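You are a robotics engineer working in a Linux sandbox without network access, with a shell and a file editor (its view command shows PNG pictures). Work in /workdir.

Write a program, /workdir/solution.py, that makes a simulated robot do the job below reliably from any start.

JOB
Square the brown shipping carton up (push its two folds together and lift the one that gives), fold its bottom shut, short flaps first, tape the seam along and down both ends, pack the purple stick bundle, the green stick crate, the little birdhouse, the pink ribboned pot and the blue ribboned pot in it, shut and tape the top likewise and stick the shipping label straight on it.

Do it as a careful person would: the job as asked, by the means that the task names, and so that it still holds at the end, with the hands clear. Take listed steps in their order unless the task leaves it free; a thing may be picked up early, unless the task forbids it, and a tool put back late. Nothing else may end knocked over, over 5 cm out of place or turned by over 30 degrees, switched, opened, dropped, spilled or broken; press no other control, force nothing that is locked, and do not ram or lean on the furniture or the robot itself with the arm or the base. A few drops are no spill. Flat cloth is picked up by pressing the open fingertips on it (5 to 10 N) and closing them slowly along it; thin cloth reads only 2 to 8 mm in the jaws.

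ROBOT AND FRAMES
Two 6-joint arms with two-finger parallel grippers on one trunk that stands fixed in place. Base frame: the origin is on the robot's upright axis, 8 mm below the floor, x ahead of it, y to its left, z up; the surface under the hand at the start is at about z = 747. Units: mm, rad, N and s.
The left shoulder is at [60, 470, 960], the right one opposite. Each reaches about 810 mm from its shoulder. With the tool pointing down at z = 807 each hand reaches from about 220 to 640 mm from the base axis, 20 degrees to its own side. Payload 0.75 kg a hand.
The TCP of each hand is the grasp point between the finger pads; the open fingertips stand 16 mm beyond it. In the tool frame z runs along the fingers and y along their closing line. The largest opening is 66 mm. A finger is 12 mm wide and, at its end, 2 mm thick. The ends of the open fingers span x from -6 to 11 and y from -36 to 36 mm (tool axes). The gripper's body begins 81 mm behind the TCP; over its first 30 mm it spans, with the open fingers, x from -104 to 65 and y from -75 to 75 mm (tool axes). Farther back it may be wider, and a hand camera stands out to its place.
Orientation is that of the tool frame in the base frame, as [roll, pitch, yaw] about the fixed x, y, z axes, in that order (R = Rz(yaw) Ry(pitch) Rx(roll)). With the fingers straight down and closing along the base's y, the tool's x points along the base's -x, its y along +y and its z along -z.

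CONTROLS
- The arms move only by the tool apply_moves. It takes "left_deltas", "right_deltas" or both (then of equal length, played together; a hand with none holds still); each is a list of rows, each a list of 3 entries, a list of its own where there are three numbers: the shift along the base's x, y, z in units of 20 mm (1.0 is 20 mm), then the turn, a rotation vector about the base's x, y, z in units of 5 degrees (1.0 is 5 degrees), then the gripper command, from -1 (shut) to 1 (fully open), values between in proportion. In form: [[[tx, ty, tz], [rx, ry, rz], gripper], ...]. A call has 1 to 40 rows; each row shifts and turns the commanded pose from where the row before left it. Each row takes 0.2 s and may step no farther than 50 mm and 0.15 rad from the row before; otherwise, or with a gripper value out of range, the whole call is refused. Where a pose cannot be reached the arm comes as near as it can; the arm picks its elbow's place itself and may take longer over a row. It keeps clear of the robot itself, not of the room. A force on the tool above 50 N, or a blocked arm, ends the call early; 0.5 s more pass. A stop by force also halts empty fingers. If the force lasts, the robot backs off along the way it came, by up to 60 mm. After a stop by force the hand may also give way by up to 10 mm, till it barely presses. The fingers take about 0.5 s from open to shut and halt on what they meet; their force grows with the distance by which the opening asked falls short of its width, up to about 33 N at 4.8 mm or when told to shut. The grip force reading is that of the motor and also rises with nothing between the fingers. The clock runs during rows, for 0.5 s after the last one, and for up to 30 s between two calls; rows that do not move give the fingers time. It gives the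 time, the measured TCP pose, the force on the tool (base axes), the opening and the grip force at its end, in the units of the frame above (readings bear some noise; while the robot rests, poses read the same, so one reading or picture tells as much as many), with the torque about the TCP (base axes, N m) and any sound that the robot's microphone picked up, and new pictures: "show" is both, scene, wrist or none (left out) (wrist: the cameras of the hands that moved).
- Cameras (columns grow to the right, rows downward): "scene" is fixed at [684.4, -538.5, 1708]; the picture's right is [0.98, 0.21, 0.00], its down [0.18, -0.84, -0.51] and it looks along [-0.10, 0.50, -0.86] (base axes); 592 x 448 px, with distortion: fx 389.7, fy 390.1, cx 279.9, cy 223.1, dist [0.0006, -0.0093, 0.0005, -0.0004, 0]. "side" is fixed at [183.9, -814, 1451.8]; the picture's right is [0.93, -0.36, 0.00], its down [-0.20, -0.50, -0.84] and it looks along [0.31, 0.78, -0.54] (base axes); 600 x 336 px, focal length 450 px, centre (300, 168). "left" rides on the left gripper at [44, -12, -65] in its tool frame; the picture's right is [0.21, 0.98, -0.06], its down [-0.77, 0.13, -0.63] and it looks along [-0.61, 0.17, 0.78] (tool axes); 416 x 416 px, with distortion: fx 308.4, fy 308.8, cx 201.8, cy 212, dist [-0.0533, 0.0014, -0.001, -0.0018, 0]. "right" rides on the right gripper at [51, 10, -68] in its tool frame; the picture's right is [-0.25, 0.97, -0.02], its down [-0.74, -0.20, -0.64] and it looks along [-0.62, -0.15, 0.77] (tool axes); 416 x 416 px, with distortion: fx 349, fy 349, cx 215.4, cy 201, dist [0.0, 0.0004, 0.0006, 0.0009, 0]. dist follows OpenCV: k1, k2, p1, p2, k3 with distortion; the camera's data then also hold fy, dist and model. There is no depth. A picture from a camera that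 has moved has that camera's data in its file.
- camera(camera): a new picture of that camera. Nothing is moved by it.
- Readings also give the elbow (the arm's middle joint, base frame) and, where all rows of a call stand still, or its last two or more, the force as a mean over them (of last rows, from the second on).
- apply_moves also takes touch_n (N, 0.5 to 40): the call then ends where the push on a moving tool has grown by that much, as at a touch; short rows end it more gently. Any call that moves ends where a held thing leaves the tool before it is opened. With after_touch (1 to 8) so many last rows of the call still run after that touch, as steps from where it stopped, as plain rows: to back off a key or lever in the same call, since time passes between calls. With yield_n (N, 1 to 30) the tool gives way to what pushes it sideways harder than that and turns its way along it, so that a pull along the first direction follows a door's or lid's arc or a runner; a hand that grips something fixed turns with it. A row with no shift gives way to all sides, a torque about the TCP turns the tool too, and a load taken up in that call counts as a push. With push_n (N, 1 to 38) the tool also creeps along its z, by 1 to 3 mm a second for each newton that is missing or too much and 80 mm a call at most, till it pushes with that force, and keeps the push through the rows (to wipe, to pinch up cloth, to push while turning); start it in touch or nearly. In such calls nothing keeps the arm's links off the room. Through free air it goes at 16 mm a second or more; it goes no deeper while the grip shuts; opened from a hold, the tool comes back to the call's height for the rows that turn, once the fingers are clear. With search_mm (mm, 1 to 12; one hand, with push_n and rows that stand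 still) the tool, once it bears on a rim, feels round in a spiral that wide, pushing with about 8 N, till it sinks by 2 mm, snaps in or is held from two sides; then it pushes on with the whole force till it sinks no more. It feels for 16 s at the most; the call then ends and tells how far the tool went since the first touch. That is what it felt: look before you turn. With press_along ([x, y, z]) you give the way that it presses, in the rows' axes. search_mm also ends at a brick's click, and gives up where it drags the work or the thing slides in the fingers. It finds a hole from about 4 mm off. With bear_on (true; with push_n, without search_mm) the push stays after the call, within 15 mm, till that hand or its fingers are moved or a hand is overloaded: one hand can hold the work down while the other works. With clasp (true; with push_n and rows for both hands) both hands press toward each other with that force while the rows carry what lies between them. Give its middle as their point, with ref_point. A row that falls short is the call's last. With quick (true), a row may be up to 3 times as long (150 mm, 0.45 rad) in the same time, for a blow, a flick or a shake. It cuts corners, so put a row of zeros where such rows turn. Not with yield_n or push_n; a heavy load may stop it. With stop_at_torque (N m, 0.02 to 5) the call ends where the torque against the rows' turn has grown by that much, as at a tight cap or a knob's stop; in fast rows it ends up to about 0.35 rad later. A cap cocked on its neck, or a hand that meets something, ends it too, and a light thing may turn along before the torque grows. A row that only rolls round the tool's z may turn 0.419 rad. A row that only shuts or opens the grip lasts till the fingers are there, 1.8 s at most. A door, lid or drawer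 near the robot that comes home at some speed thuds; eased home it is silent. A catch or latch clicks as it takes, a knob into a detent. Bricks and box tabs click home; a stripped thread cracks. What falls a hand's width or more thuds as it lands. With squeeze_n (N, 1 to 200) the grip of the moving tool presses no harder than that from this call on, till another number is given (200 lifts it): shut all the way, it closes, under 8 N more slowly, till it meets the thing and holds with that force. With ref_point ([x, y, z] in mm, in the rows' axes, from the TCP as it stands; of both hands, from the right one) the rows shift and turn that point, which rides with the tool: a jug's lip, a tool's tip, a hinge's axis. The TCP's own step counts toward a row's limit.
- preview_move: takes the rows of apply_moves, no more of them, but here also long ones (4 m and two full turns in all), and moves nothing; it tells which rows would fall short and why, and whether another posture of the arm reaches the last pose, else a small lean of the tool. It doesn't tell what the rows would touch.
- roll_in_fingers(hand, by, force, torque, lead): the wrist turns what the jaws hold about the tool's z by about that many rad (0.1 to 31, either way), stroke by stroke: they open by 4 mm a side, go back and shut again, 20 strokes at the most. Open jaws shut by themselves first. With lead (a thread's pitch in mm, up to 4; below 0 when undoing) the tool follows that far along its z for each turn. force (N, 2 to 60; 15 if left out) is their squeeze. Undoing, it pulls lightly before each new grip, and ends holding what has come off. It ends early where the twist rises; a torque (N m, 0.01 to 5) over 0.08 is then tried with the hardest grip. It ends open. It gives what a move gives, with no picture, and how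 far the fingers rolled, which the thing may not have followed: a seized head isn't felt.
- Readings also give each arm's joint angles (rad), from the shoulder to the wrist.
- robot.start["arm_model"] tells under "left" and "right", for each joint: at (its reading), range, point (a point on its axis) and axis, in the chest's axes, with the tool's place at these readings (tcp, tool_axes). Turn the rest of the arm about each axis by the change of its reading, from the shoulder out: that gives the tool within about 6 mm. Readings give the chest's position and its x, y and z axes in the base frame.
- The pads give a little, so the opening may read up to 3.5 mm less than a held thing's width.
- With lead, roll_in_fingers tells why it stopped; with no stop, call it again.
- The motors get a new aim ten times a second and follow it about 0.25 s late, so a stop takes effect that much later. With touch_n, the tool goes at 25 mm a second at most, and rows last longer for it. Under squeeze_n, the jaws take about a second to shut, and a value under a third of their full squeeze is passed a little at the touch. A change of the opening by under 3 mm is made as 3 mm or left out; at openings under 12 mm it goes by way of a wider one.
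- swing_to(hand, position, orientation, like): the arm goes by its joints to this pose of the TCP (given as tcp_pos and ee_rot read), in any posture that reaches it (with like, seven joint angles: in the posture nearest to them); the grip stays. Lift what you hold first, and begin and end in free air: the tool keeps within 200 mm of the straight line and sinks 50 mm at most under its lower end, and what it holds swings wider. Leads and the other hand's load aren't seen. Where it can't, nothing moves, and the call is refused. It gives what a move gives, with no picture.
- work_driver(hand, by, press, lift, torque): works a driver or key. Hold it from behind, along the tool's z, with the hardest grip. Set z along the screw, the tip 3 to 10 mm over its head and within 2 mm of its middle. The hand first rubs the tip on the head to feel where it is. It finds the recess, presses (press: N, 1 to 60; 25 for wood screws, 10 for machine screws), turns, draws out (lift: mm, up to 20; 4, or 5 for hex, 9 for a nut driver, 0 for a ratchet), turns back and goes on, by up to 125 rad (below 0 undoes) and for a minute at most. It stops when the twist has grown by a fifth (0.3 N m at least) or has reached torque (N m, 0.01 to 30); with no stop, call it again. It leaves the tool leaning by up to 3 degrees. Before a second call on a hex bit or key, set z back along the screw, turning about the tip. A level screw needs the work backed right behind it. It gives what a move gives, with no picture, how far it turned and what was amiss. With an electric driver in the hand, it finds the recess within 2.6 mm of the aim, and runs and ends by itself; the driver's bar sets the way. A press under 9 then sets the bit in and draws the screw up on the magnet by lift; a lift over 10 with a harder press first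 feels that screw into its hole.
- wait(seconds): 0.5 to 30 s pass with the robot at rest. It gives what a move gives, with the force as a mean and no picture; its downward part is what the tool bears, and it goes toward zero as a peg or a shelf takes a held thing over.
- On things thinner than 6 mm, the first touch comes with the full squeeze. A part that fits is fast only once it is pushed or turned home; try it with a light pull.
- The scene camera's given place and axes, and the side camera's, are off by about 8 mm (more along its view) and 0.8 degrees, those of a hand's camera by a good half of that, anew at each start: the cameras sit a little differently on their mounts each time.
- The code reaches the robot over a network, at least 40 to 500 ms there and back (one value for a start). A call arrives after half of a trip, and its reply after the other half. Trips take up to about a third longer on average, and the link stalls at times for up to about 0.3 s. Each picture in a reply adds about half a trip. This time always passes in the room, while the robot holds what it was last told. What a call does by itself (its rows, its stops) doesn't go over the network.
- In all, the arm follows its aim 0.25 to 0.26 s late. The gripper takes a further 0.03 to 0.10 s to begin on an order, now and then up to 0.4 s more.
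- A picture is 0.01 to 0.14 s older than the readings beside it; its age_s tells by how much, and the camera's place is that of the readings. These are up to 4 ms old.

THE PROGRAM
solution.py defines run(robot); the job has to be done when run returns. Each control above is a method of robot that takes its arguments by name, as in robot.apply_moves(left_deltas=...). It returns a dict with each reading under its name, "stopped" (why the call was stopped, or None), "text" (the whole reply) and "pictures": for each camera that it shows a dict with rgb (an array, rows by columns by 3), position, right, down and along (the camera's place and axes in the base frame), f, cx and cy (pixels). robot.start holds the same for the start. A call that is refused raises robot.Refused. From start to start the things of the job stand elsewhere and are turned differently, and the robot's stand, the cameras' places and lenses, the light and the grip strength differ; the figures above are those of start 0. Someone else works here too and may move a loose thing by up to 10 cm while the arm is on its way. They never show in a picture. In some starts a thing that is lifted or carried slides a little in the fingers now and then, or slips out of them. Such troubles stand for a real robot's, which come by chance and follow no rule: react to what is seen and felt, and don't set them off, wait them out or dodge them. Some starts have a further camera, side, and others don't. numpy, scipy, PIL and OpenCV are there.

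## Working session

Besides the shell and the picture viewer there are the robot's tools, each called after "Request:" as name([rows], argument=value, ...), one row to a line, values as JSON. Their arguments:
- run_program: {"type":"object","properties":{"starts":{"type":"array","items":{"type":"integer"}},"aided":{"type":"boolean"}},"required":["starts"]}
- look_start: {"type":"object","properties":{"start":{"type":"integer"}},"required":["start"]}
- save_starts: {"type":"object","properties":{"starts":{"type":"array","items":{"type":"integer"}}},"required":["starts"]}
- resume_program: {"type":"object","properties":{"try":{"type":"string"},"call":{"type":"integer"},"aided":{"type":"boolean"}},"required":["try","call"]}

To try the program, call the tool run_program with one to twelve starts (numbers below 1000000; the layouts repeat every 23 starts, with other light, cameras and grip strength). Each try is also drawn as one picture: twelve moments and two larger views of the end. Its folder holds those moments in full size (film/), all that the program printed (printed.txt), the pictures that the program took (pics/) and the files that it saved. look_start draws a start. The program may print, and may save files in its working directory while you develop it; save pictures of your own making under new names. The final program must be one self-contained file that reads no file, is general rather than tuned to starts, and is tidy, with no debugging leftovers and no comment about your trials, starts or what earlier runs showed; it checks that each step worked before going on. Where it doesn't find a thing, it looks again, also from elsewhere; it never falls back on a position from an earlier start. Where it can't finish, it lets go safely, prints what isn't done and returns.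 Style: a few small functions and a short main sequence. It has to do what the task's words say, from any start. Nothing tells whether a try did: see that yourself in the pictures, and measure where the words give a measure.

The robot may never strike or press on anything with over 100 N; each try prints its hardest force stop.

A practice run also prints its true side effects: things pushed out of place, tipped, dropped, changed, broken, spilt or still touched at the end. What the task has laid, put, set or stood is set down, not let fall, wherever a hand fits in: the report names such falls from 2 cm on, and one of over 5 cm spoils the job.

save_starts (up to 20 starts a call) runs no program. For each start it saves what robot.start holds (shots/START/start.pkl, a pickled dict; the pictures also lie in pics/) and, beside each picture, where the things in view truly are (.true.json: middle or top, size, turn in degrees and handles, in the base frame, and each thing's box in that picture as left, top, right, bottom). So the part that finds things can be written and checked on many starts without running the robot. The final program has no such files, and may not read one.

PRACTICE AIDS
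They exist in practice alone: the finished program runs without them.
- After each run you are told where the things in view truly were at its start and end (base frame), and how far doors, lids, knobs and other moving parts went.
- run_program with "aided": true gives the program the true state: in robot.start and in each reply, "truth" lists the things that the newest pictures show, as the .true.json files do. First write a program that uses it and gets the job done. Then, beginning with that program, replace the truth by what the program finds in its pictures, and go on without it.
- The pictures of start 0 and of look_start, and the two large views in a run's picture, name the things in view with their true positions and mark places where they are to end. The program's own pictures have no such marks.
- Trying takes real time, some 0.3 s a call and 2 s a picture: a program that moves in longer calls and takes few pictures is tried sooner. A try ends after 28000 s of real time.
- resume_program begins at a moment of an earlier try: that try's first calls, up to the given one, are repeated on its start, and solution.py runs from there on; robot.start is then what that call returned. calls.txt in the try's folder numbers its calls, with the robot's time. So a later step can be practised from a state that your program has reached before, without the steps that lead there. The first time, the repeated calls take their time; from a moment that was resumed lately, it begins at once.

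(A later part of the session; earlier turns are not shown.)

```bash
cd /workdir && cat tp.py tails.py && python3 tp.py 121 2>&1 | head -150 | cut -c1-220
```

```text
import sys,glob,re
for t in sys.argv[1:]:
  for d in sorted(glob.glob(f'runs/{t}*')):
    out='';box=''
    for l in open(d+'/log.txt'):
        l=l.rstrip()
        if ' box [' in l: box=re.search(r'\[.*?\]',l).group(0)
        if 'grip tape gun' in l:
            if 'r' in out[30:] and '[' in out[35:]: print(out)
            out=f'{d[5:8]}/{d[-2:]} {l.split()[0]} {box} '
        elif 'heard' in l and out: out+=''.join('r' if w=='rip' else 'S' if w=='snap' else '' for w in re.findall(r'\w+',l))
        elif 'roller' in l or ' end [' in l: out+=re.search(r'\[.*?\]',l).group(0)
        elif ' gun True' in l or ' gun False' in l: out+=' g'+re.search(r'\[.*?\]',l).group(0)+'d'+l.split()[-3]+'s'+l.split()[-1]+' '
        elif 'TROUBLE' in l and 'tape' in l: out+=' !!'
    if '[' in out[35:]: print(out)
from dev import *
import re,glob,pickle,sys
def tails(views,box):
    out=[]
    for end in (-1,1):
        spot=box.pose@Pose((0,end*(HALF_LENGTH+2),LID),turn(X,-90*end))
        v=max(views,key=lambda v:unit(v.pose.p-spot.p)@spot.R[:,2])
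        P=np.array([[(x,end*(HALF_LENGTH+2),LID-z) for x in range(-50,51)] for z in range(0,100)],float)
        t=np.log(v.sample(v.rgb,box.pose(P)).astype(float)+1)@(1,-1,0)
        p=ndimage.uniform_filter1d(t[:,35:66].mean(1)-(t[:,:18].mean(1)+t[:,-18:].mean(1))/2,3)
        k=12+np.argmax(np.r_[p[12:]<0.06,True]);out.append(int(k))
    return out
for t in sys.argv[1:]:
  for d in sorted(glob.glob(f'runs/{t}_start*')):
    L=open(d+'/log.txt').read().split('\n');r=[]
    for i,l in enumerate(L):
        if 'grip tape gun' in l: r=[]
        if 'roller [' in l and ' w ' not in l or ' end [' in l or 'gun True' in l: r.append(re.search(r'\[.*?\]',l).group(0))
        if l.startswith('tints'):
            n=[int(x.split()[0]) for x in L[i-3:i] if ' box ' in x][-1]
            views,guess,box=pickle.load(open(f'{d}/box{n:04d}.pkl','rb'))
            print(d[5:],n,int(box.pose.p[2]),tails(views,box),r[0],r[1],r[-3],r[-2],r[-1])
121/70 352 [413 -35 885]  g[0 1 -3]d-4s1 r[-2 -124 -2]rrrr[-6 -44 14]rr[-8 20 14]rrrr[-6 156 6][-3 121 -48]S[-3 112 -46]rS[-1 107 -39] g[7 -5 2]d-0s-10 
121/70 1161 [404 -49 802]  g[-7 0 -28]d-55s6 [2 -111 -3][3 -97 3][3 -85 6] !!
121/71 370 [418 -40 874]  g[-1 -1 -7]d-4s1 r[-1 -126 -2]Srrrr[-7 -43 15]rr[-7 21 14]rrrr[-5 156 3]rr[-4 128 -48]S g[5 2 -6]d-3s-4  !!
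121/71 489 [420 -40 874]  g[-6 -1 -5]d-0s0 rr[-1 -126 -2]rrr[-6 -44 10]rr[-7 21 10]rrrr[-3 156 4]rr[-3 127 -48]S g[-1 2 -6]d0s-3 
121/71 1052 [394 -57 790]  g[-5 -2 -4]d1s-0 rr[-3 -128 -8]rrr[-8 -44 9]rr[-7 20 10]rrrrr[-5 155 6]rr[-5 127 -47]S g[-2 2 -5]d-1s-3 
121/72 377 [390 -31 886]  g[1 -4 2]d0s1 rr[-3 -131 -6]rrrr[-7 -44 16]rr[-3 20 15]rrrrr[-6 155 5]rrr[-1 128 -46]S g[2 -3 -1]d-0s-4 
121/72 938 [388 -45 802]  g[1 -3 1]d1s0 rr[-4 -132 -10]rrrr[-7 -44 14]rr[-9 18 14]rrrrr[-6 155 7]rrSr[-5 129 -47]S g[3 -3 -2]d-1s-3 
121/73 415 [400 -40 873]  g[-1 0 -3]d0s0 rr[-5 -133 -6]rrrr[-10 -41 12]rr[-6 23 12]rrrrr[-7 155 7]rrr[-6 135 -49]S g[-2 2 -2]d0s-2 
121/73 1002 [386 -52 789]  g[-1 -1 -3]d0s-0 rr[-5 -133 -6]rrrr[-7 -43 12]rr[-7 21 12]rrrrr[-6 155 7]rrr[-5 132 -47]S g[-1 1 -1]d1s-2 
121/74 399 [390 -32 867]  g[-1 0 -4]d0s-1 rr[-4 -135 -7]rrrr[-7 -43 16]rr[-3 21 16]rrrrr[-6 156 5]rr[-4 136 -48]S g[3 -3 1]d0s-1 
121/74 967 [391 -42 784]  g[-3 -1 -5]d0s-1 rr[-4 -134 -8]rrrr[-8 -44 13]rr[-8 19 13]rrrrr[-6 154 6]rrr[-5 133 -46]S g[0 -2 -1]d-0s-1 
121/75 489 [390 -32 871]  g[2 2 3]d1s-0 rr[-3 -134 -7]rrrr[-7 -43 15]rr[-3 22 15]rrrrr[-6 155 5]rrr[-4 136 -50]S g[1 6 1]d1s-2 
121/75 1114 [396 -43 787]  g[4 1 3]d1s-1 rr[-3 -135 -8]rrrr[-5 -43 17]rr[-6 20 17]rrrrr[-3 155 8]rrr[-3 137 -47]SrS g[3 6 1]d-0s-1 
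121/76 333 [411 -32 867]  g[3 -2 0]d1s0 rr[-2 -129 -4]rrrr[-5 -44 18]rr[-6 21 17]rrrr[-4 156 4]rr[-3 129 -48]S g[5 -3 4]d1s-3 
121/76 871 [408 -54 783]  g[0 -4 -3]d1s-0 rr[-3 -131 -6]rrrr[-6 -44 14]rr[-7 20 15]rrrr[-5 155 6]rrSr[-6 128 -48]S g[3 -4 2]d0s-4 
121/77 477 [387 -39 881]  g[0 0 -3]d-0s-1 rr[-3 -129 -3]rrrr[-7 -44 12]rr[-5 22 11]rrrrr[-3 156 6]rr[-3 130 -48]S g[1 2 -4]d-0s-6 
121/77 1073 [390 -44 797]  g[1 2 -2]d2s0 rr[-4 -128 -7]rrrr[-7 -42 12]rr[-8 21 12]rrrr[-5 156 8]rrrSr[-5 130 -49]S g[1 2 -3]d1s-4 
121/78 435 [398 -34 876]  g[0 -1 -3]d-2s0 rr[-2 -126 -4]rrrr[-7 -44 13]rr[-6 21 14]rrrr[-6 156 4]r[-3 125 -47]S g[1 -2 -1]d-1s-5  !!
121/78 540 [400 -36 876]  g[-2 -1 -2]d-1s-0 rr[-2 -125 -2]rrrr[-6 -45 12]rr[-7 20 12]rrrr[-6 156 6]r[-2 125 -46]S g[0 -2 1]d0s-6 
121/78 1183 [392 -49 792]  g[-2 0 -2]d-1s1 rr[-3 -124 -7]rrrr[-7 -45 11]rr[-9 21 11]rrrr[-4 156 9]rr[-4 126 -47]S g[0 -1 0]d-0s-4 
121/79 285 [393 -35 885]  g[-1 -5 -5]d-2s-0 rr[-3 -135 -8]rrrr[-9 -45 11]rr[-4 19 12]rrrrr[-6 155 6]rrr[-3 134 -46]S g[-1 -2 -5]d-2s-2 
121/79 814 [391 -43 801]  g[3 -5 -4]d1s-0 rr[-4 -136 -9]rrrr[-6 -46 16]rr[-8 19 15]rrrrr[-5 155 6]rrr[-4 135 -47]SrS g[3 -2 -4]d0s-2 
121/80 356 [412 -38 874]  g[0 -3 5]d0s-1 rr[-2 -130 -7]rrrr[-5 -42 14]rr[-7 22 13]rrrr[-5 156 5]rr[-5 129 -49]S g[0 -2 -1]d0s-3 
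121/80 907 [395 -50 790]  g[2 -4 3]d0s-1 rr[-5 -128 -8]rrrrr[-7 -41 14]rr[-7 22 14]rrr[-6 155 6]rrSr[-5 126 -46]S g[3 -5 -1]d1s-5 
121/84 336 [391 -33 880]  g[-1 1 -3]d2s-0 rr[-2 -129 -5]rrrr[-8 -43 13]rr[-5 21 13]rrrrr[-4 153 5]rrr[-2 130 -49]S g[0 1 -4]d2s-4 
121/84 880 [387 -47 796]  g[0 0 -6]d1s-1 rr[-5 -129 -6]rrr[-7 -44 12]rr[-9 21 12]rrrrr[-5 155 7]rrr[-5 130 -47]SrS g[0 1 -6]d1s-4 
```

```bash
cd /workdir && cat src/c_rig.py src/f_carry.py
```

```text
# ---------------------------------------------------------------- moving

class Rig:
    """The robot with both arms, moved in true poses, and what it knows of the table."""

    def __init__(self, robot):
        self.robot, self.room, self.things, self.packed, self.heard = robot, {}, {}, {}, []
        self.table = self.flat_place = self.places = self.carton = self.bound_for = self.gun_home = None
        self.sags = deque(SAGS)
        self.left, self.right = self.arms = Arm("left", robot.start), Arm("right", robot.start)

    def note(self, reply):
        self.heard += re.findall(r"heard:.*", reply["text"])
        for arm in self.arms:
            arm.read(reply)
            arm.sure &= f"{arm.name} hand out of reach" not in reply["text"]
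        return reply

    def play(self, tracks):
        """Runs lists of (joint angles, opening, force), one entry a row; an arm without a list keeps its aim."""
        count, done = len(next(iter(tracks.values()))), 0
        tracks = {arm: tracks.get(arm, [arm.row] * count) for arm in self.arms}
        while done < count:
            rows = {arm.name + "_deltas": [arm.rows_to(*entry) for entry in track[done:done + 40]]
                    for arm, track in tracks.items()}
            stopped = self.note(self.robot.apply_moves(**rows))["stopped"]
            if not stopped:
                done += 40
                continue
            for arm in self.arms:
                arm.restart()
            expect("left the tool" in stopped, stopped)
            for arm in self.arms:
                if arm.held and f"{arm.name} hand" in stopped:
                    self.lose(arm)
            done = min(done + int(re.search(r"\d+|$", stopped)[0] or 40) - 1, count - 1)

    def lose(self, arm):
        name = arm.held
        if name in self.things:
            now = arm.pose @ arm.hold.inv;log('lost at',ints(now.p-self.things[name].p))
            remember(self, name, level(*now.p[:2], self.things[name].p[2], now.yaw))
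        arm.unload()
        raise Trouble(f"the {name} slipped from the fingers")

    def move(self, ways, speed=130, rate=32):
        """Leads each arm along its way, step by step in time with the other."""
        tracks = {arm: [arm.row] for arm in ways}
        for stage in zip(*map(steps_of, ways.values())):
            stage = dict(zip(ways, stage))
            seconds = max(arm.seconds(tracks[arm][-1], step, speed, rate) for arm, step in stage.items())
            for arm, step in stage.items():
                tracks[arm] += arm.leg(tracks[arm][-1], step, max(1, int(np.ceil(seconds / ROW_SECONDS - 0.01))))
        self.play(self.smooth(tracks))

    @staticmethod
    def smooth(tracks):
        """Splits the rows that are too long."""
        out = {arm: [] for arm in tracks}
        for k in range(1, len(next(iter(tracks.values())))):
            parts = int(max(stride(t[k - 1][0], t[k][0]) for t in tracks.values())) + 1
            for arm, t in tracks.items():
                out[arm] += [(q, *t[k][1:]) for q in np.linspace(t[k - 1][0], t[k][0], parts + 1)[1:]]
        return out

    def go(self, arm, *way, **pace):
        self.move({arm: way}, **pace)

    def both(self, ways, **pace):
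        self.move(dict(zip(self.arms, ways)), **pace)

    def settle(self, *arms, within=1.5):
        """In free air, trims the commands until the hands are at their aims."""
        for _ in range(4):
            off = [arm for arm in arms if np.linalg.norm(arm.pose.p - arm.goal.p) > within]
            if not off:
                return
            for arm in off:
                arm.correct()
            self.play({arm: [arm.row] for arm in off})
            arms = [arm for arm in arms if arm.sure];settle_log(self,off,_)

    def swing(self, arm, aim, command):
        """Tells the robot an arm's posture and command outright, where rows only tell changes."""
        with suppress(self.robot.Refused):
            self.note(self.robot.swing_to(hand=arm.name, position=command.p.tolist(),
                                          orientation=Rotation.from_matrix(command.R).as_euler("xyz").tolist(),
                                          like=np.insert(aim * arm.signs, 2, 0).tolist()))
            arm.aim, arm.command, arm.sure = aim, command, True
        if np.abs(arm.motors - aim).max() > 0.25:
            arm.restart()
            raise Trouble(f"the {arm.name} arm does not take the posture that it needs")

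    def other(self, arm):
        return self.arms[arm is self.left]

    def blocks(self, arm, without=()):
        """What is in an arm's way."""
        other = self.other(arm)
        room = {**self.room, "other arm": [Cloud(other.body(other.aim, other.grip))]}
        return [block for name, blocks in room.items() if name not in without for block in blocks]

    @staticmethod
    def leeway(arm, way, blocks, needed=-15):
        """The least room along a way, in mm: to the blocks, and to the arm's limits at 100 mm a radian."""
        if np.linalg.norm(steps_of(way)[0].to(-Z * HAND) - arm.mount) > REACH + 15:
            return -np.inf
        least, rows = arm.trace(way)
        if 100 * least < needed:
            return 100 * least - 100
        return min(100 * least, clearance(np.vstack([arm.body(*row) for row in rows]), blocks))

    def choose(self, arm, ways, without=(), enough=15, least=-8):
        """The first of the ways with enough leeway, else the one with the most."""
        blocks, best = self.blocks(arm, without), None
        for way in ways:
            leeway = self.leeway(arm, way, blocks, least)
            if leeway > least:
                least, best = leeway, way
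            if leeway >= enough:
                break
        if best is None:
            raise Trouble(f"the {arm.name} arm has no room for its work")
        return best

    def route(self, arm, goal, opening):
        """Postures that lead the arm through free air to a goal."""
        blocks, chance = self.blocks(arm), np.random.default_rng(0)
        parts = np.linspace(0, 1, 8 + int(2 * stride(arm.aim, goal)))[:, None]
        bulges = np.hstack([np.interp(parts, (0, 0.1, 0.5, 0.9, 1), row) for row in np.eye(5)[1:4]])
        line = arm.aim + (goal - arm.aim) * np.interp(parts, (0, 0.1, 0.9, 1), (0, 0.04, 0.96, 1))
        best, detour, route = -np.inf, np.zeros((3, 6)), line
        for trial in range(150):
            bends = -vec(0, 0.1, 0, 0, 0, 0) * trial + np.zeros((3, 1))
            if trial > 6:
                bends = 0.9 * detour + chance.normal(0, chance.uniform(0.03, 0.3), (3, 6)) * (1, 1, 1, 1, 0, 1)
            way = np.clip(line + bulges @ bends, np.minimum(JOINT_MIN + 0.1, line), np.maximum(JOINT_MAX - 0.1, line))
            points = np.array([arm.body(q, opening) for q in way])
            room = np.minimum(clearance(points, blocks), [100 * slack(q) + 30 for q in way])
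            wanted = np.min([room[k] - 3 + 0.2 * np.abs(points - points[k]).max((1, 2)) for k in (0, -1)], 0)
            spare = (room - np.minimum(wanted, 30)).min()
            if spare > best:
                best, detour, route = spare, bends, way
            if best >= -trial / 10:
                return route
        if best < -22:
            raise Trouble(f"the {arm.name} arm finds no free way")
        return route

    def follow(self, arm, goal, opening):
        route = self.route(arm, goal, max(opening, arm.grip))
        self.play(self.smooth({arm: [arm.row] + [(q, opening, Z * 0) for q in route]}))

    def flip_wrist(self, arm, goal):
        """Bends the wrist the other way, high over the arm's own side; rows cannot lead it through straight."""
        bent = max(arm.aim, goal, key=lambda q: q[4])
        before, after = (vec(0.3 * bent[0], -0.2, 1.95, np.copysign(1.5, bent[3]), np.copysign(0.17, q[4]), 0.9 * bent[5])
                         for q in (arm.aim, goal))
        self.follow(arm, before, arm.grip)
        if arm.motors[4] * goal[4] > 0:
            return arm.restart()
        self.swing(arm, after, forward(after)[0] + arm.mount)

    def travel(self, ways):
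        """Takes the arms through free air to the first steps of their ways, in postures that suit the rest."""
        for arm, way in ways.items():
            goal, opening = arm.trace(way)[1][0]
            if goal[4] * arm.aim[4] < 0:
                self.flip_wrist(arm, goal)
            self.follow(arm, goal, opening)
            if not arm.sure or np.abs(arm.motors - goal).max() > 0.5 or apart(arm.pose, arm.goal) > 18:
                self.swing(arm, goal, arm.command)
        self.settle(*ways)


# ---------------------------------------------------------------- handling loose things

SHUTTING, ROLLS = [None, 0, 0, 0, 0], (1, -1)
TILTS, SKEWS = (0, 15, -15, 30, -30, 42, -42, 52, -52), (0, 7, -7, 15, -15, 30, -30)
# The height at which each good is held, and the turn after which it can be held alike.
GOODS = {"purple stick bundle": (21, 180), "green stick crate": (27, 180), "little birdhouse": (42, 90),
         "pink ribboned pot": (48, 20), "blue ribboned pot": (48, 20)}
GUN_GRIP = placed(TIP, vec(-31, -17, -6), axes(-Z, X))
# The fingers slant in toward the gun's roll, and come level to the label's free end.
LEAD_INS = {"tape gun": vec(-18, 0, 80), "label": vec(-45, 0, 2)}
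# Fingers that lean much farther than this touch a surface with their smooth backs, not with their pads.
GRIPPING_SLANT = 39


def pad(side, opening=OPEN):
    """The end of one finger's pad, in the tool frame."""
    return TIP + Y * side * opening / 2


def pressing(spot, opening, force, heading, slant, roll):
    """The way of a hand that bears on a spot with its fingertips and leaves; it leans toward a heading."""
    touch = placed(TIP - X * roll * min(slant / 6, 6), spot, turn(Z, heading) @ turn(Y, slant) @ axes(-Z, -X * roll))
    return [[Step(touch + Z * 35, opening), touch, Step(touch, None, -Z * force)], [touch, touch + Z * 35]]


def braced(rig, arm, way, speed, push=1):
    """Leads one arm along a way, pausing at each step, while the other stays and takes up the sideways push."""
    other = rig.other(arm)
    for step in steps_of(way):
        force = step.force * push
        rig.move({arm: Step(step.to, step.grip, force), other: Step(other.aim, None, other.force * Z - force * (X + Y))}, speed)


def approach(rig, name, plan):
    """Brings hands to the start of the ways planned for a thing's pose, anew if things have moved; returns the ways."""
    for _ in range(4):
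        before = dict(rig.things)
        ways = plan(before[name])
        rig.travel(ways)
        views = [snap(rig, arm) for arm in ways]
        if max(apart(see(rig, one, views), before[one]) for one in {name, *strays(rig, views)}) < 15:
            ways = {arm: carried_along(way, rig.things[name] @ before[name].inv) for arm, way in ways.items()}
            rig.travel(ways)
            return ways
    raise Trouble(f"the {name} does not stay in its place")


def carried_along(way, motion):
    if isinstance(way, (list, tuple)):
        return [carried_along(leg, motion) for leg in way]
    step = Step.of(way)
    return Step(step.to and motion @ step.to, step.grip, motion.R @ step.force)


def reaching(name, pose, hold):
    """The way of a hand to its hold on a thing."""
    before = hold + LEAD_INS.get(name, Z * 25 - hold.R[:, 2] * 55)
    return [Step(pose @ before, np.clip(THINGS[name].widths[1] + 20, 30, OPEN)), Step(pose @ hold)]


def holding(name, tilt):
    return Pose(Z * (GOODS[name][0] - abs(tilt) / 7), turn(Y, tilt) @ DOWN)


def holds(name, tilt, skew=0):
    """The poses of a hand on a thing, in the thing's frame; it may be askew as far as the open jaws allow."""
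    if name not in GOODS:
        return [GUN_GRIP, GUN_GRIP @ Pose(-X * 8, turn(Z, 180))] * (tilt == skew == 0)
    step, width = GOODS[name][1], 2 * THINGS[name].blocks[0].half[1]
    fits = abs(skew) <= min(OPEN - width, step / 2)
    return [Pose(R=turn(Z, angle + skew)) @ holding(name, tilt) for angle in range(0, 360, step) if fits]


def access(rig, arm, name, pose, tilt, blocks):
    return max(rig.leeway(arm, reaching(name, pose, hold), blocks) for hold in holds(name, tilt))


def close_in(rig, arm, name, hold):
    """Leads open fingers round a thing, with a last look from half way."""
    def halfway():
        before, grip = reaching(name, rig.things[name], hold)
        rig.go(arm, before.to.toward(grip.to, 0.42), speed=60)
        rig.settle(arm)

    if name in GOODS:
        halfway()
        pose, fit, _ = fit_thing([snap(rig, arm)], name, [rig.things[name]]);log('   closer %.2f'%fit,(pose.p-rig.things[name].p)@arm.pose.R[:,:2])
        expect(apart(pose, rig.things[name]) < 15, f"the {name} is not where it was")
        remember(rig, name, pose)
        halfway()
    rig.go(arm, rig.things[name] @ hold, speed=50);centred_log(rig,arm,name)
    expect(np.linalg.norm(arm.pose.p - arm.goal.p) < 9, f"a finger has met the {name}")
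    rig.settle(arm)


def pick_up(rig, arm, name, grips, onward=()):
    """Grips a thing with the first of these poses in its own frame that the hand has room for, also when shifted onward."""
    def plan(pose):
        ways = (reaching(name, pose, hold) + [pose @ (hold + shift) for shift in onward] for hold in grips)
        return {arm: rig.choose(arm, ways, [name], 15 if name in GOODS else 6)}

    grip = approach(rig, name, plan)[arm][1].to
    hold = rig.things[name].inv @ grip
    close_in(rig, arm, name, hold)
    rig.go(arm, SHUTTING);log(rig.robot.n,'grip',name,arm.name,arm.width)
    least, most = THINGS[name].widths
    expect(least <= arm.width <= most, f"the fingers did not shut on the {name} as they should")
    arm.held, arm.hold, arm.load = name, hold, (THINGS[name].kg, hold.inv(X * 10))
    arm.cargo = np.vstack([block.outline(-1, 1) for block in solids(name, hold.inv)])
    del rig.room[name]


def lifting(rig, arm, pose):
    """The way up of a hand with its load. Held level, the gun would sag in the fingers, so it is tipped on its head first."""
    def tipped(pitch, roll):
        gun = pose @ placed(arm.hold.p, arm.hold.p, turn(X - 0.6 * Z, roll) @ turn(Y, pitch)) @ arm.hold
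        return gun + Z * (grip(arm.cargo)[:, 2].min() - gun(arm.cargo)[:, 2].min())

    grip = pose @ arm.hold
    if arm.held not in GOODS:
        ways = ([*(tipped(*part * angles) for part in (0, 0.3, 0.65, 1)), tipped(*angles) + Z * 60]
                for angles in grid((40, 33, 27, 21, 15), (30, -30, 0), (0,))[:, :2])
        with suppress(Trouble):
            return rig.choose(arm, ways, ["table"], -4, -6)
    return [grip + Z * 15, grip + Z * 70]


def hoist(rig, arm):
    rig.go(arm, lifting(rig, arm, rig.things[arm.held]), speed=80)


def lower(rig, arm, grip, wider):
    """Sets down what a hand holds and opens the fingers by so much; returns where the thing then stands."""
    name, pose = arm.held, grip @ arm.hold.inv
    rig.go(arm, Step(grip + -Z, None, -2 * Z), speed=40)
    arm.unload()
    rig.go(arm, Step(grip, min(arm.width + wider, OPEN)), None, None)
    return remember(rig, name, pose)


def set_down(rig, arm, pose):
    """Carries what a hand holds to a pose on the table and leaves it there."""
    name, hold = arm.held, arm.hold
    way = lifting(rig, arm, pose)[::-1]
    rig.travel({arm: way})
    rig.go(arm, way, speed=80)
    lower(rig, arm, pose @ hold, 25)
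    rig.go(arm, reaching(name, pose, hold)[0].to, speed=80)
    see(rig, name, [snap(rig, arm)])
```

```bash
cd /workdir && cat src/h_fold.py src/m_main.py
```

```text
# ---------------------------------------------------------------- folding the flaps

SLANTS, SPREAD = (0, 15, -15, 30, -30), -38


def on_flap(box, side, roll, angle, opening, lean=0, force=0, slant=0, along=0, reach=66):
    """A step with the outer fingertip on a flap; the hand leans outward, and is slanted along the hinge."""
    flap = box.flap(side, angle)
    R = box.wall(side).R @ turn(Y, lean) @ turn(X, -slant) @ axes(-Z, y=X * roll)
    finger = pad(roll, max(opening, CARD)) + X * roll * np.clip(slant / 6, -6, 6)
    return Step(placed(finger, flap((CARD / 2, along, reach)), R), opening, -flap.R[:, 0] * force)


def shifted(step, shift, opening=None):
    return Step(step.to + shift, step.grip if opening is None else opening)


def astride(box, side, step, opening):
    """The steps that set open jaws over a flap's edge and bring it to a step made for an upright flap."""
    away = box.flap(side, box.upper[side])(Z * 80) - box.flap(side, 0)(Z * 80)
    return [shifted(step, shift, opening) for shift in (away + Z * 45, away * (1, 1, 1.6), away * (0.5, 0.5, 1.3), 0)]


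def spreading(box, side, slant, roll):
    """The way of a hand that bends a flap outward from within."""
    def push(angle, force):
        flap = box.flap(side, angle)
        R = box.wall(side).R @ turn(X, -slant) @ axes(-Z, y=X * roll)
        return Step(placed(pad(roll, CARD), flap((-CARD / 2, 0, 66)), R), 0, flap.R[:, 0] * force)

    first, last = push(box.upper[side] + 16, 0), push(-25, 0)
    return [[shifted(first, Z * 60), first, push(0, 1), push(-20, 2), push(-40, 3), push(-60, 3), push(-80, 4)],
            [push(-55, 1), last, shifted(last, Z * 70)]]


def gathering(box, side, slant, roll):
    """The way of a hand that stands a spread flap up again, leaning out just enough for its neighbours."""
    upright = on_flap(box, side, roll, 0, 0, slant=slant)
    return [[astride(box, side, upright, 45), on_flap(box, side, roll, 8, 45, 0, 3, slant)],
            [shifted(upright, 0, 45), shifted(upright, Z * 50, 45)]]


def tucking(found, box, side, slant, roll):
    """The way of a hand that pinches a short flap, squares the tube at its place, folds the flap in and leaves."""
    rows = [(0, 0, 0, 0), (15, 0, 0, 0), (17, 30, 0, 2), (28, 34, 3, 3), (45, 34, 10, 4), (65, 26, 20, 5),
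            (85, 16, 27, 5), (103, 16, 25, 6), (95, 16, 25, 5), (70, 16, 20, 0)]
    *tuck, ease = [on_flap(box, side, roll, *row, np.interp(row[0], (25, 85), (slant, 0))) for row in rows]
    return [[astride(found, side, on_flap(found, side, roll, 0, 0, slant=slant), 45), SHUTTING], tuck,
            [ease, shifted(on_flap(box, side, roll, 50, 16, 20, 0, slant), Z * 62)]]


def closing_back(box, slant):
    """The way of a hand that holds the left flap down with one finger while its jaws bend the back flap over it,
    and then shuts that flap until its open jaws stand across the seam, a fingertip on each long flap."""
    def fork(angle, opening, reach, force=0):
        grip = placed(TIP, vec(0, 86, reach), turn(X, -slant) @ axes(-Z, y=X))
        return Step(box.flap(BACK, angle) @ grip, opening, -Z * force)

    def push(angle, reach, lean=0, force=0, opening=OPEN):
        return on_flap(box, BACK, 1, angle, opening, lean, force, GRIPPING_SLANT if angle == 90 else slant, 62, reach)

    shut = [push(8, 62), [push(angle, 66 - angle / 8, 6, 3 + angle / 12) for angle in (25, 45, 60, 75, 88)], push(90, 54, 0, 24)]
    if is_tucked(box):
        return [shifted(shut[0], Z * 50), shut]
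    return [[fork(0, 56, 108), fork(0, 56, 50), fork(0, 56, 5, 5), fork(0, 14, 5, 5),
             fork(22, 11, 6, 5), fork(38, 11, 14, 5), fork(54, 6, 15, 5)],
            [push(15, 12, -20, 0, 20), push(5, 14), shut]]


def is_tucked(box):
    """Tells whether the short flaps lie under a long one that has been shut and has sprung back."""
    return min(*box.upper[[LEFT, RIGHT]], box.upper[[BACK, FRONT]].max()) > 35


def closing_front(box, roll):
    """The way of a hand that pushes the front flap shut, opposite the other hand, bears on it and leaves."""
    def push(angle, force):
        return on_flap(box, FRONT, roll, angle, 0, 35, force, 25, -22, 62)

    shut = [push(angle, np.interp(angle, (-5, 15, 90), (0, 4.5, 10))) for angle in np.linspace(box.upper[FRONT] - 17, 90, 8)]
    return [[shifted(shut[0], box.pose.R @ (-25, 0, 50)), *shut, push(90, 18)], [push(90, 0), shifted(push(90, 0), Z * 80)]]


def approach_flaps(rig, sides, make, slants=SLANTS):
    """Brings each hand to the start of a way for its flap; returns the legs of both ways in pairs."""
    ways = {arm: rig.choose(arm, (make(side, *style) for style in product(slants, ROLLS)), ("carton", "other arm"))
            for arm, side in zip(rig.arms, sides)}
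    reach_carton(rig, ways)
    return zip(*ways.values())


def bend_flaps(rig, sides, make, slants, angle):
    """Works two opposite flaps, after which they should rest at about this angle."""
    box = rig.carton
    rig.bound_for = box.but(upper=np.where(np.isin(range(4), sides), angle, box.upper))
    for leg in approach_flaps(rig, sides, partial(make, box), slants):
        rig.both(leg, speed=70)
    park(rig, *rig.arms)
    see_carton(rig, rig.bound_for, rig.arms)


def tuck_in(rig):
    """Folds the short flaps in with the carton at its place; returns the way by which the right hand can leave its flap."""
    if rig.carton.upper[[BACK, FRONT]].max() > 8:
        bend_flaps(rig, (BACK, FRONT), spreading, (38, 45), SPREAD)
    if rig.carton.upper[[BACK, FRONT]].min() < -22:
        bend_flaps(rig, (BACK, FRONT), gathering, (35, 45), -10)
    box = rig.carton.but(pose=place_for(rig, rig.carton), shear=0)
    rig.bound_for = box.but(upper=(47, 55, 47, 55))
    pinch, tuck, (leave_left, leave_right) = approach_flaps(rig, (LEFT, RIGHT), partial(tucking, rig.carton, box))
    rig.both(pinch, speed=60);log('   pinch',rig.left.width,rig.right.width)
    expect(min(arm.width for arm in rig.arms) > 1, "the fingers missed a short flap")
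    rig.both(tuck, speed=60);probe(rig,'tucked')
    rig.go(rig.left, leave_left)
    see_carton(rig, box.but(upper=box.upper * (1, 0, 1, 0) + (0, 55, 0, 95)), [rig.left], (0, 1, 1, 1, 0))
    expect(rig.carton.upper[LEFT] > 25, "the short flaps are not folded in")
    return leave_right


def fold_shut(rig):
    """Folds the upper flaps shut, the short ones first; the left hand stays on the seam."""
    left, right = rig.arms
    leave_flap = () if is_tucked(rig.carton) else tuck_in(rig)
    box = rig.carton
    fork, shut_back = back = rig.choose(left, (closing_back(box, slant) for slant in (58, 64, 52, 68, 48)), ("carton", "other arm"), 22)
    rig.travel({left: back})
    rig.go(left, fork, speed=60);probe(rig,'fork')
    rig.go(right, leave_flap)
    shut_front, leave = front = rig.choose(right, (closing_front(box, roll) for roll in ROLLS), ("carton",))
    rig.travel({right: front})
    braced(rig, right, shut_front, speed=60);probe(rig,'front')
    expect(apart(right.pose, right.goal) < 25, "the front flap jams")
    braced(rig, left, shut_back, speed=60)
    rig.go(right, leave);probe(rig,'shut')
    see_shut(rig, [right])


def see_shut(rig, arms):
    views = see_carton(rig, rig.carton.but(upper=SHUT), arms, (0, 1, 0, 1, 0))
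    expect(rig.carton.upper.min() > 75, "the long flaps are not shut")
    return views


# ---------------------------------------------------------------- the job

def seal(rig):
    """Shuts and tapes the upper end of the carton; flaps that some tape holds shut are only taped anew."""
    if rig.carton.upper.min() > 75:
        step_aside(rig)
    else:
        fold_shut(rig)
    tape_seam(rig, rig.carton.bulk()[0].filling() if rig.packed else turning_space(rig, rig.carton.pose))


def tidy_up(rig):
    """Takes the hands away; if the carton has kept the gun from its own place, that is seen to first."""
    box = rig.carton
    if apart(rig.things["tape gun"], rig.gun_home) > 35:
        if clearance(box.bulk()[0].filling(), solids("tape gun", rig.gun_home)) < 20:
            rig.bound_for = box.but(pose=box.pose + Y * 110)
            way = drawing(rig, rig.left, Z * LID, box.pose, rig.bound_for.pose)
            reach_carton(rig, {rig.left: way})
            rig.go(rig.left, way, speed=50)
            see_carton(rig, rig.bound_for, rig.arms)
        pick_up(rig, rig.right, "tape gun", holds("tape gun", 0)[1:])
        hoist(rig, rig.right)
        set_down(rig, rig.right, rig.gun_home)
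    park(rig, *rig.arms)


JOB = [("finding the things", take_stock), ("making room", make_room), ("squaring the carton", square_up),
       ("standing it up", stand_up), ("shutting and taping its bottom", seal), ("turning it over", turn_over),
       ("packing it", pack), ("shutting and taping its top", seal), ("sticking the label on", stick_label),
       ("putting the gun back", tidy_up)]


def let_go(rig, arms):
    """Puts back what these hands hold and takes them clear of everything."""
    for arm in arms:
        with suppress(Trouble):
            if arm.held not in rig.things:
                arm.unload()
                rig.go(arm, Step(arm.aim, min(arm.width + 15, OPEN)), None)
            braced(rig, arm, arm.goal @ Pose(-Z * 30) + Z * 70, speed=60)
    for arm in reversed(arms):
        with suppress(Trouble):
            if arm.held:
                set_down(rig, arm, rig.things[arm.held])
            park(rig, arm)


def persist(rig, step, arms, tries=4):
    """Does a step; after a mishap these hands get clear, find the carton anew and try again."""
    for attempt in range(1, tries + 1):
        try:
            expect(not any(arm.held for arm in arms), "a hand could not put its load down")
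            if attempt > 1 and rig.carton:
                see_carton(rig, rig.carton, arms, (rig.carton.shear != 0, 1, 1, 1, 1), [rig.bound_for])
            return step(rig)
        except Trouble:
            trouble_log(rig)
            let_go(rig, arms)
            if attempt == tries:
                raise


def run(robot):
    rig = Rig(robot)
    for k, (_, step) in enumerate(JOB):
        try:
            persist(rig, step, rig.arms)
        except Trouble as trouble:
            print(f"Stopped, as {trouble}. Not done: {', '.join(what for what, _ in JOB[k:])}.")
            return
    print("The carton is packed, taped and labelled.")
```

```bash
cd /workdir && awk '$1>=330 && $1<=400' runs/121_start70/log.txt | cut -c1-200 | head -70; echo ......; grep -n "" runs/121_start70/log.txt | awk -F: '{print $0}' | sed -n '/ 9[0-9][0-9] \|:9[0-9][0-9] /,$p' | cut -c1-180 | head -90
```

```text
341 box [413 -35 885] moved [34 -3] 18 shear 0 [90 90 87 90] 0.99 2
347 saw tape gun [395 -411 778] 25 0.94 err [-4 3]
352 grip tape gun right 21.7
......
143:903 grip tape gun right 21.7
144:      gun True centre [-1 0 -18] dip -31 swing 1
145:   roller [-4 -119 -2]
146:   roller [-4 -113 -3]
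147:   roller [-2 -106 0]
148:TROUBLE no tape comes off the roll ['run_tape81', 'lay_tape57', 'expect_tape46', 'expect23']
149:== mark 927 trouble
150:941 saw tape gun [421 -397 778] 27 0.95 err [-3 2]
151:950 box [403 -54 802] moved [4 -1] 1 shear 0 [90 90 90 90] 0.99 2
152:     true bbf=90 lbf=90 fbf=90 rbf=90 btf=90 ltf=90 ftf=90 rtf=90 bw=91 walls off [2 1 0] [-1 2 0] [2 3 0]
153:955 saw tape gun [420 -397 778] 27 0.94 err [-3 2]
154:   lag [-0.2 -0.6  0.8]
155:958 grip tape gun right 21.7
156:      gun True centre [1 0 -13] dip -26 swing 2
157:   roller [-5 -122 -6]
158:   roller [-3 -113 -2]
159:   roller [-4 -103 1]
160:TROUBLE no tape comes off the roll ['run_tape81', 'lay_tape57', 'expect_tape46', 'expect23']
161:== mark 981 trouble
162:992 saw tape gun [429 -391 778] 28 0.95 err [-3 3]
163:999 box [403 -54 802] moved [1 0] 0 shear 0 [90 90 90 90] 0.99 2
164:     true bbf=90 lbf=90 fbf=90 rbf=90 btf=90 ltf=90 ftf=90 rtf=90 bw=91 walls off [2 1 0] [-1 3 0] [2 3 0]
165:1005 saw tape gun [429 -391 778] 28 0.93 err [-3 3]
166:   lag [0.7 0.8 0.2]
167:1008 grip tape gun right 21.7
168:!! STOP call 1010 stopped in row 1 (right hand): the held thing left the tool; the commanded pose is now the measured one
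169:lost at [3 0 75]
170:TROUBLE the tape gun slipped from the fingers ['run_tape80', 'travel171', 'flip_wrist161', 'follow154', 'play37', 'lose46']
171:== mark 1011 trouble
172:1023 box [403 -55 802] moved [0 -1] 0 shear 0 [90 90 90 90] 0.99 2
173:     true bbf=90 lbf=90 fbf=90 rbf=90 btf=89 ltf=90 ftf=89 rtf=90 bw=91 walls off [2 1 0] [-1 3 0] [1 2 0]
174:1028 saw tape gun [471 -446 778] 102 0.99 err [35 -3]
175:1034 saw+ tape gun [470 -446 778] 101 0.99 err [34 -3]
176:1041 saw tape gun [464 -448 778] 90 0.59 err [28 -4]
177:1047 saw+ tape gun [432 -441 778] 38 0.91 err [-4 3]
178:1051 saw tape gun [432 -440 778] 38 0.88 err [-3 3]
179:   lag [ 0.3  0.7 -0.2]
180:1054 grip tape gun right 21.7
181:      gun True centre [-10 1 -25] dip -53 swing 8
182:   roller [-11 -110 -3]
183:   roller [-10 -99 0]
184:   roller [-10 -88 6]
185:TROUBLE no tape comes off the roll ['run_tape81', 'lay_tape57', 'expect_tape46', 'expect23']
186:== mark 1079 trouble
187:1089 saw tape gun [433 -435 778] 39 0.90 err [-4 3]
188:TROUBLE no tape comes off the roll ['seal11', 'tape_seam94', 'persist58', 'run_tape81', 'lay_tape57', 'expect_tape46', 'expect23']
189:== mark 1093 trouble
190:1121 box [403 -53 802] moved [0 1] -1 shear 0 [54 83 53 77] 0.97 4
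191:     true bbf=90 lbf=90 fbf=90 rbf=90 btf=52 ltf=88 ftf=52 rtf=88 bw=91 walls off [3 -1 0] [-1 3 0] [3 3 0] [-1 -1 0]
192:1151 box [404 -49 802] moved [1 4] 0 shear 0 [90 90 90 90] 0.99 2
193:     true bbf=90 lbf=90 fbf=90 rbf=90 btf=90 ltf=90 ftf=90 rtf=90 bw=91 walls off [2 1 0] [-1 4 0] [2 3 0]
194:1156 saw tape gun [433 -436 778] 38 0.87 err [-4 2]
195:   lag [-1.   0.6  0.2]
196:1161 grip tape gun right 21.7
197:      gun True centre [-7 0 -28] dip -55 swing 6
198:   roller [2 -111 -3]
199:   roller [3 -97 3]
200:   roller [3 -85 6]
201:TROUBLE no tape comes off the roll ['run_tape81', 'lay_tape57', 'expect_tape46', 'expect23']
202:== mark 1185 trouble
203:HALT Halt() [16, 6, 121, 58, 11, 94, 60, 137]
```

```bash
cd /workdir && sed -n 30,62p runs/121_start70/log.txt | cut -c1-170; echo ...; sed -n 132,146p runs/121_start70/log.txt | cut -c1-170; ls runs/121_start70 | head -80 | tr '\n' ' '; grep -n "def gun_in_hand" -A14 dev.py
```

```text
  F 25 14
  span 398
252 box [454 -81 829] moved [-4 -12] -0 shear 26 [0 0 0 0] 0.98 4
     true bw=118 walls off [0 -2 0] [0 1 2] [1 0 1] [-1 0 3]
== mark 254 2 squaring the carton 112s clock 568
258 near 0.92
259 flap 2.8
279 box [381 -37 885] moved [1 -9] -1 shear 17 [-1 2 -1 1] 0.98 4
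     true bw=108 walls off [1 2 0] [1 1 0] [2 2 0] [0 2 0]
== mark 279 3 standing it up 40s clock 631
289 near 0.94
   pinch 2.5 2.8
303 box [379 -32 885] moved [-1 -4] -3 shear 0 [-2 57 0 95] 0.97 2
     true lbf=52 rbf=97 bw=92 walls off [2 -3 0] [0 0 0] [2 -1 0] [-1 -2 0]
!! STOP call 307 stopped in row 29 (left hand): the held thing left the tool; the commanded pose is now the measured one
!! STOP call 308 stopped in row 1 (left hand): the held thing left the tool; the commanded pose is now the measured one
!! STOP call 309 stopped in row 1 (left hand): the held thing left the tool; the commanded pose is now the measured one
341 box [413 -35 885] moved [34 -3] 18 shear 0 [90 90 87 90] 0.99 2
     true bbf=90 lbf=90 fbf=90 rbf=90 btf=-2 ftf=2 bw=91 walls off [2 4 0] [1 4 0] [3 5 0] [0 2 0]
347 saw tape gun [395 -411 778] 25 0.94 err [-4 3]
   lag [-0.6  1.1  0.8]
352 grip tape gun right 21.7
      gun True centre [0 1 -3] dip -4 swing 1
  ~ 365 heard: rip
   roller [-2 -124 -2]
  ~ 368 heard: rip
  ~ 371 heard: rip, rip, rip
   roller [-6 -44 14]
  ~ 372 heard: rip, rip
   roller [-8 20 14]
  ~ 379 heard: rip, rip
  ~ 380 heard: rip, rip
   roller [-6 156 6]
...
811 near 0.92
832 box [363 -32 802] moved [0 -1] -0 shear 0 [-11 -36 -9 -40] 0.97 4
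     true bbf=90 lbf=90 fbf=90 rbf=90 btf=-8 ltf=-38 ftf=-11 rtf=-39 bw=91 walls off [1 0 0] [-2 3 0] [0 3 0] [-1 1 0]
840 near 0.98
   pinch 2.5 2.8
851 box [384 -55 802] moved [6 -7] -1 shear 0 [-12 55 -9 95] 0.95 2
     true bbf=90 lbf=90 fbf=90 rbf=90 btf=-8 ltf=52 ftf=-12 rtf=95 bw=91 walls off [2 -2 0] [1 1 0] [2 0 0] [0 -1 0]
892 box [399 -53 802] moved [15 2] 8 shear 0 [90 90 90 90] 0.99 2
     true bbf=90 lbf=90 fbf=90 rbf=90 btf=90 ltf=90 ftf=90 rtf=90 bw=91 walls off [1 1 0] [-1 3 0] [1 2 0]
898 saw tape gun [412 -403 778] 26 0.95 err [-4 3]
   lag [ 1.4 -0.4 -0.5]
903 grip tape gun right 21.7
      gun True centre [-1 0 -18] dip -31 swing 1
   roller [-4 -119 -2]
   roller [-4 -113 -3]
box0252.jpg box0252.pkl box0258.jpg box0258.pkl box0279.jpg box0279.pkl box0289.jpg box0289.pkl box0303.jpg box0303.pkl box0341.jpg box0341.pkl box0437.jpg box0437.pkl box0446.jpg box0446.pkl box0463.jpg box0463.pkl box0486.jpg box0486.pkl box0495.jpg box0495.pkl box0512.jpg box0512.pkl box0521.jpg box0521.pkl box0538.jpg box0538.pkl box0603.jpg box0603.pkl box0650.jpg box0650.pkl box0705.jpg box0705.pkl box0757.jpg box0757.pkl box0802.jpg box0802.pkl box0811.jpg box0811.pkl box0832.jpg box0832.pkl box0840.jpg box0840.pkl box0851.jpg box0851.pkl box0892.jpg box0892.pkl box0950.jpg box0950.pkl box0999.jpg box0999.pkl box1023.jpg box1023.pkl box1121.jpg box1121.pkl box1151.jpg box1151.pkl calls.txt film film.png log.txt mark1011.pkl mark1079.pkl mark1093.pkl mark1185.pkl mark147.pkl mark167.pkl mark254.pkl mark279.pkl mark437.pkl mark486.pkl mark802.pkl mark927.pkl mark981.pkl pics printed.txt solution.py survey.pkl 112:def gun_in_hand(rig):
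113-    if fake(rig) or 'gauge' not in T: return
114-    rig.robot.camera(camera='right');g=T['red tape gun'];P=(rig.right.pose@GUN_GRIP.inv).inv;c,h=P(np.array([g['centre'],g['handles'][0]])+T['gauge']['g']);d=c-h
115-    log('      gun',g['n']==rig.robot.n,'centre',ints(c),'dip %.0f swing %.0f'%(np.degrees(np.arctan2(d[2],d[0])),np.degrees(np.arctan2(d[1],d[0]))-10.4))
116-def stowed_log(rig,arm,name):
117-    if fake(rig) or 'gauge' not in T: return
118-    rig.robot.camera(camera=arm.name);t=T[name];log('   stowed',t['n']==rig.robot.n,ints(t['centre']+T['gauge']['g']-rig.things[name].p),'tilt',t.get('tilt'))
119-def job(rig,first=0,last=99):
120-    for k,(what,step) in list(enumerate(JOB))[first:last]:
121-        t=time.time();persist(rig,step,rig.arms);mark(rig,f'{k} {what} %.0fs clock %.0f'%(time.time()-t,rig.robot.last['clock']))
122-def blind():
123-    """dry runs: kinematics only, things are where they are thought to be"""
124-    g=globals()
125-    def note(self,reply):
126-        self.reply=reply
```

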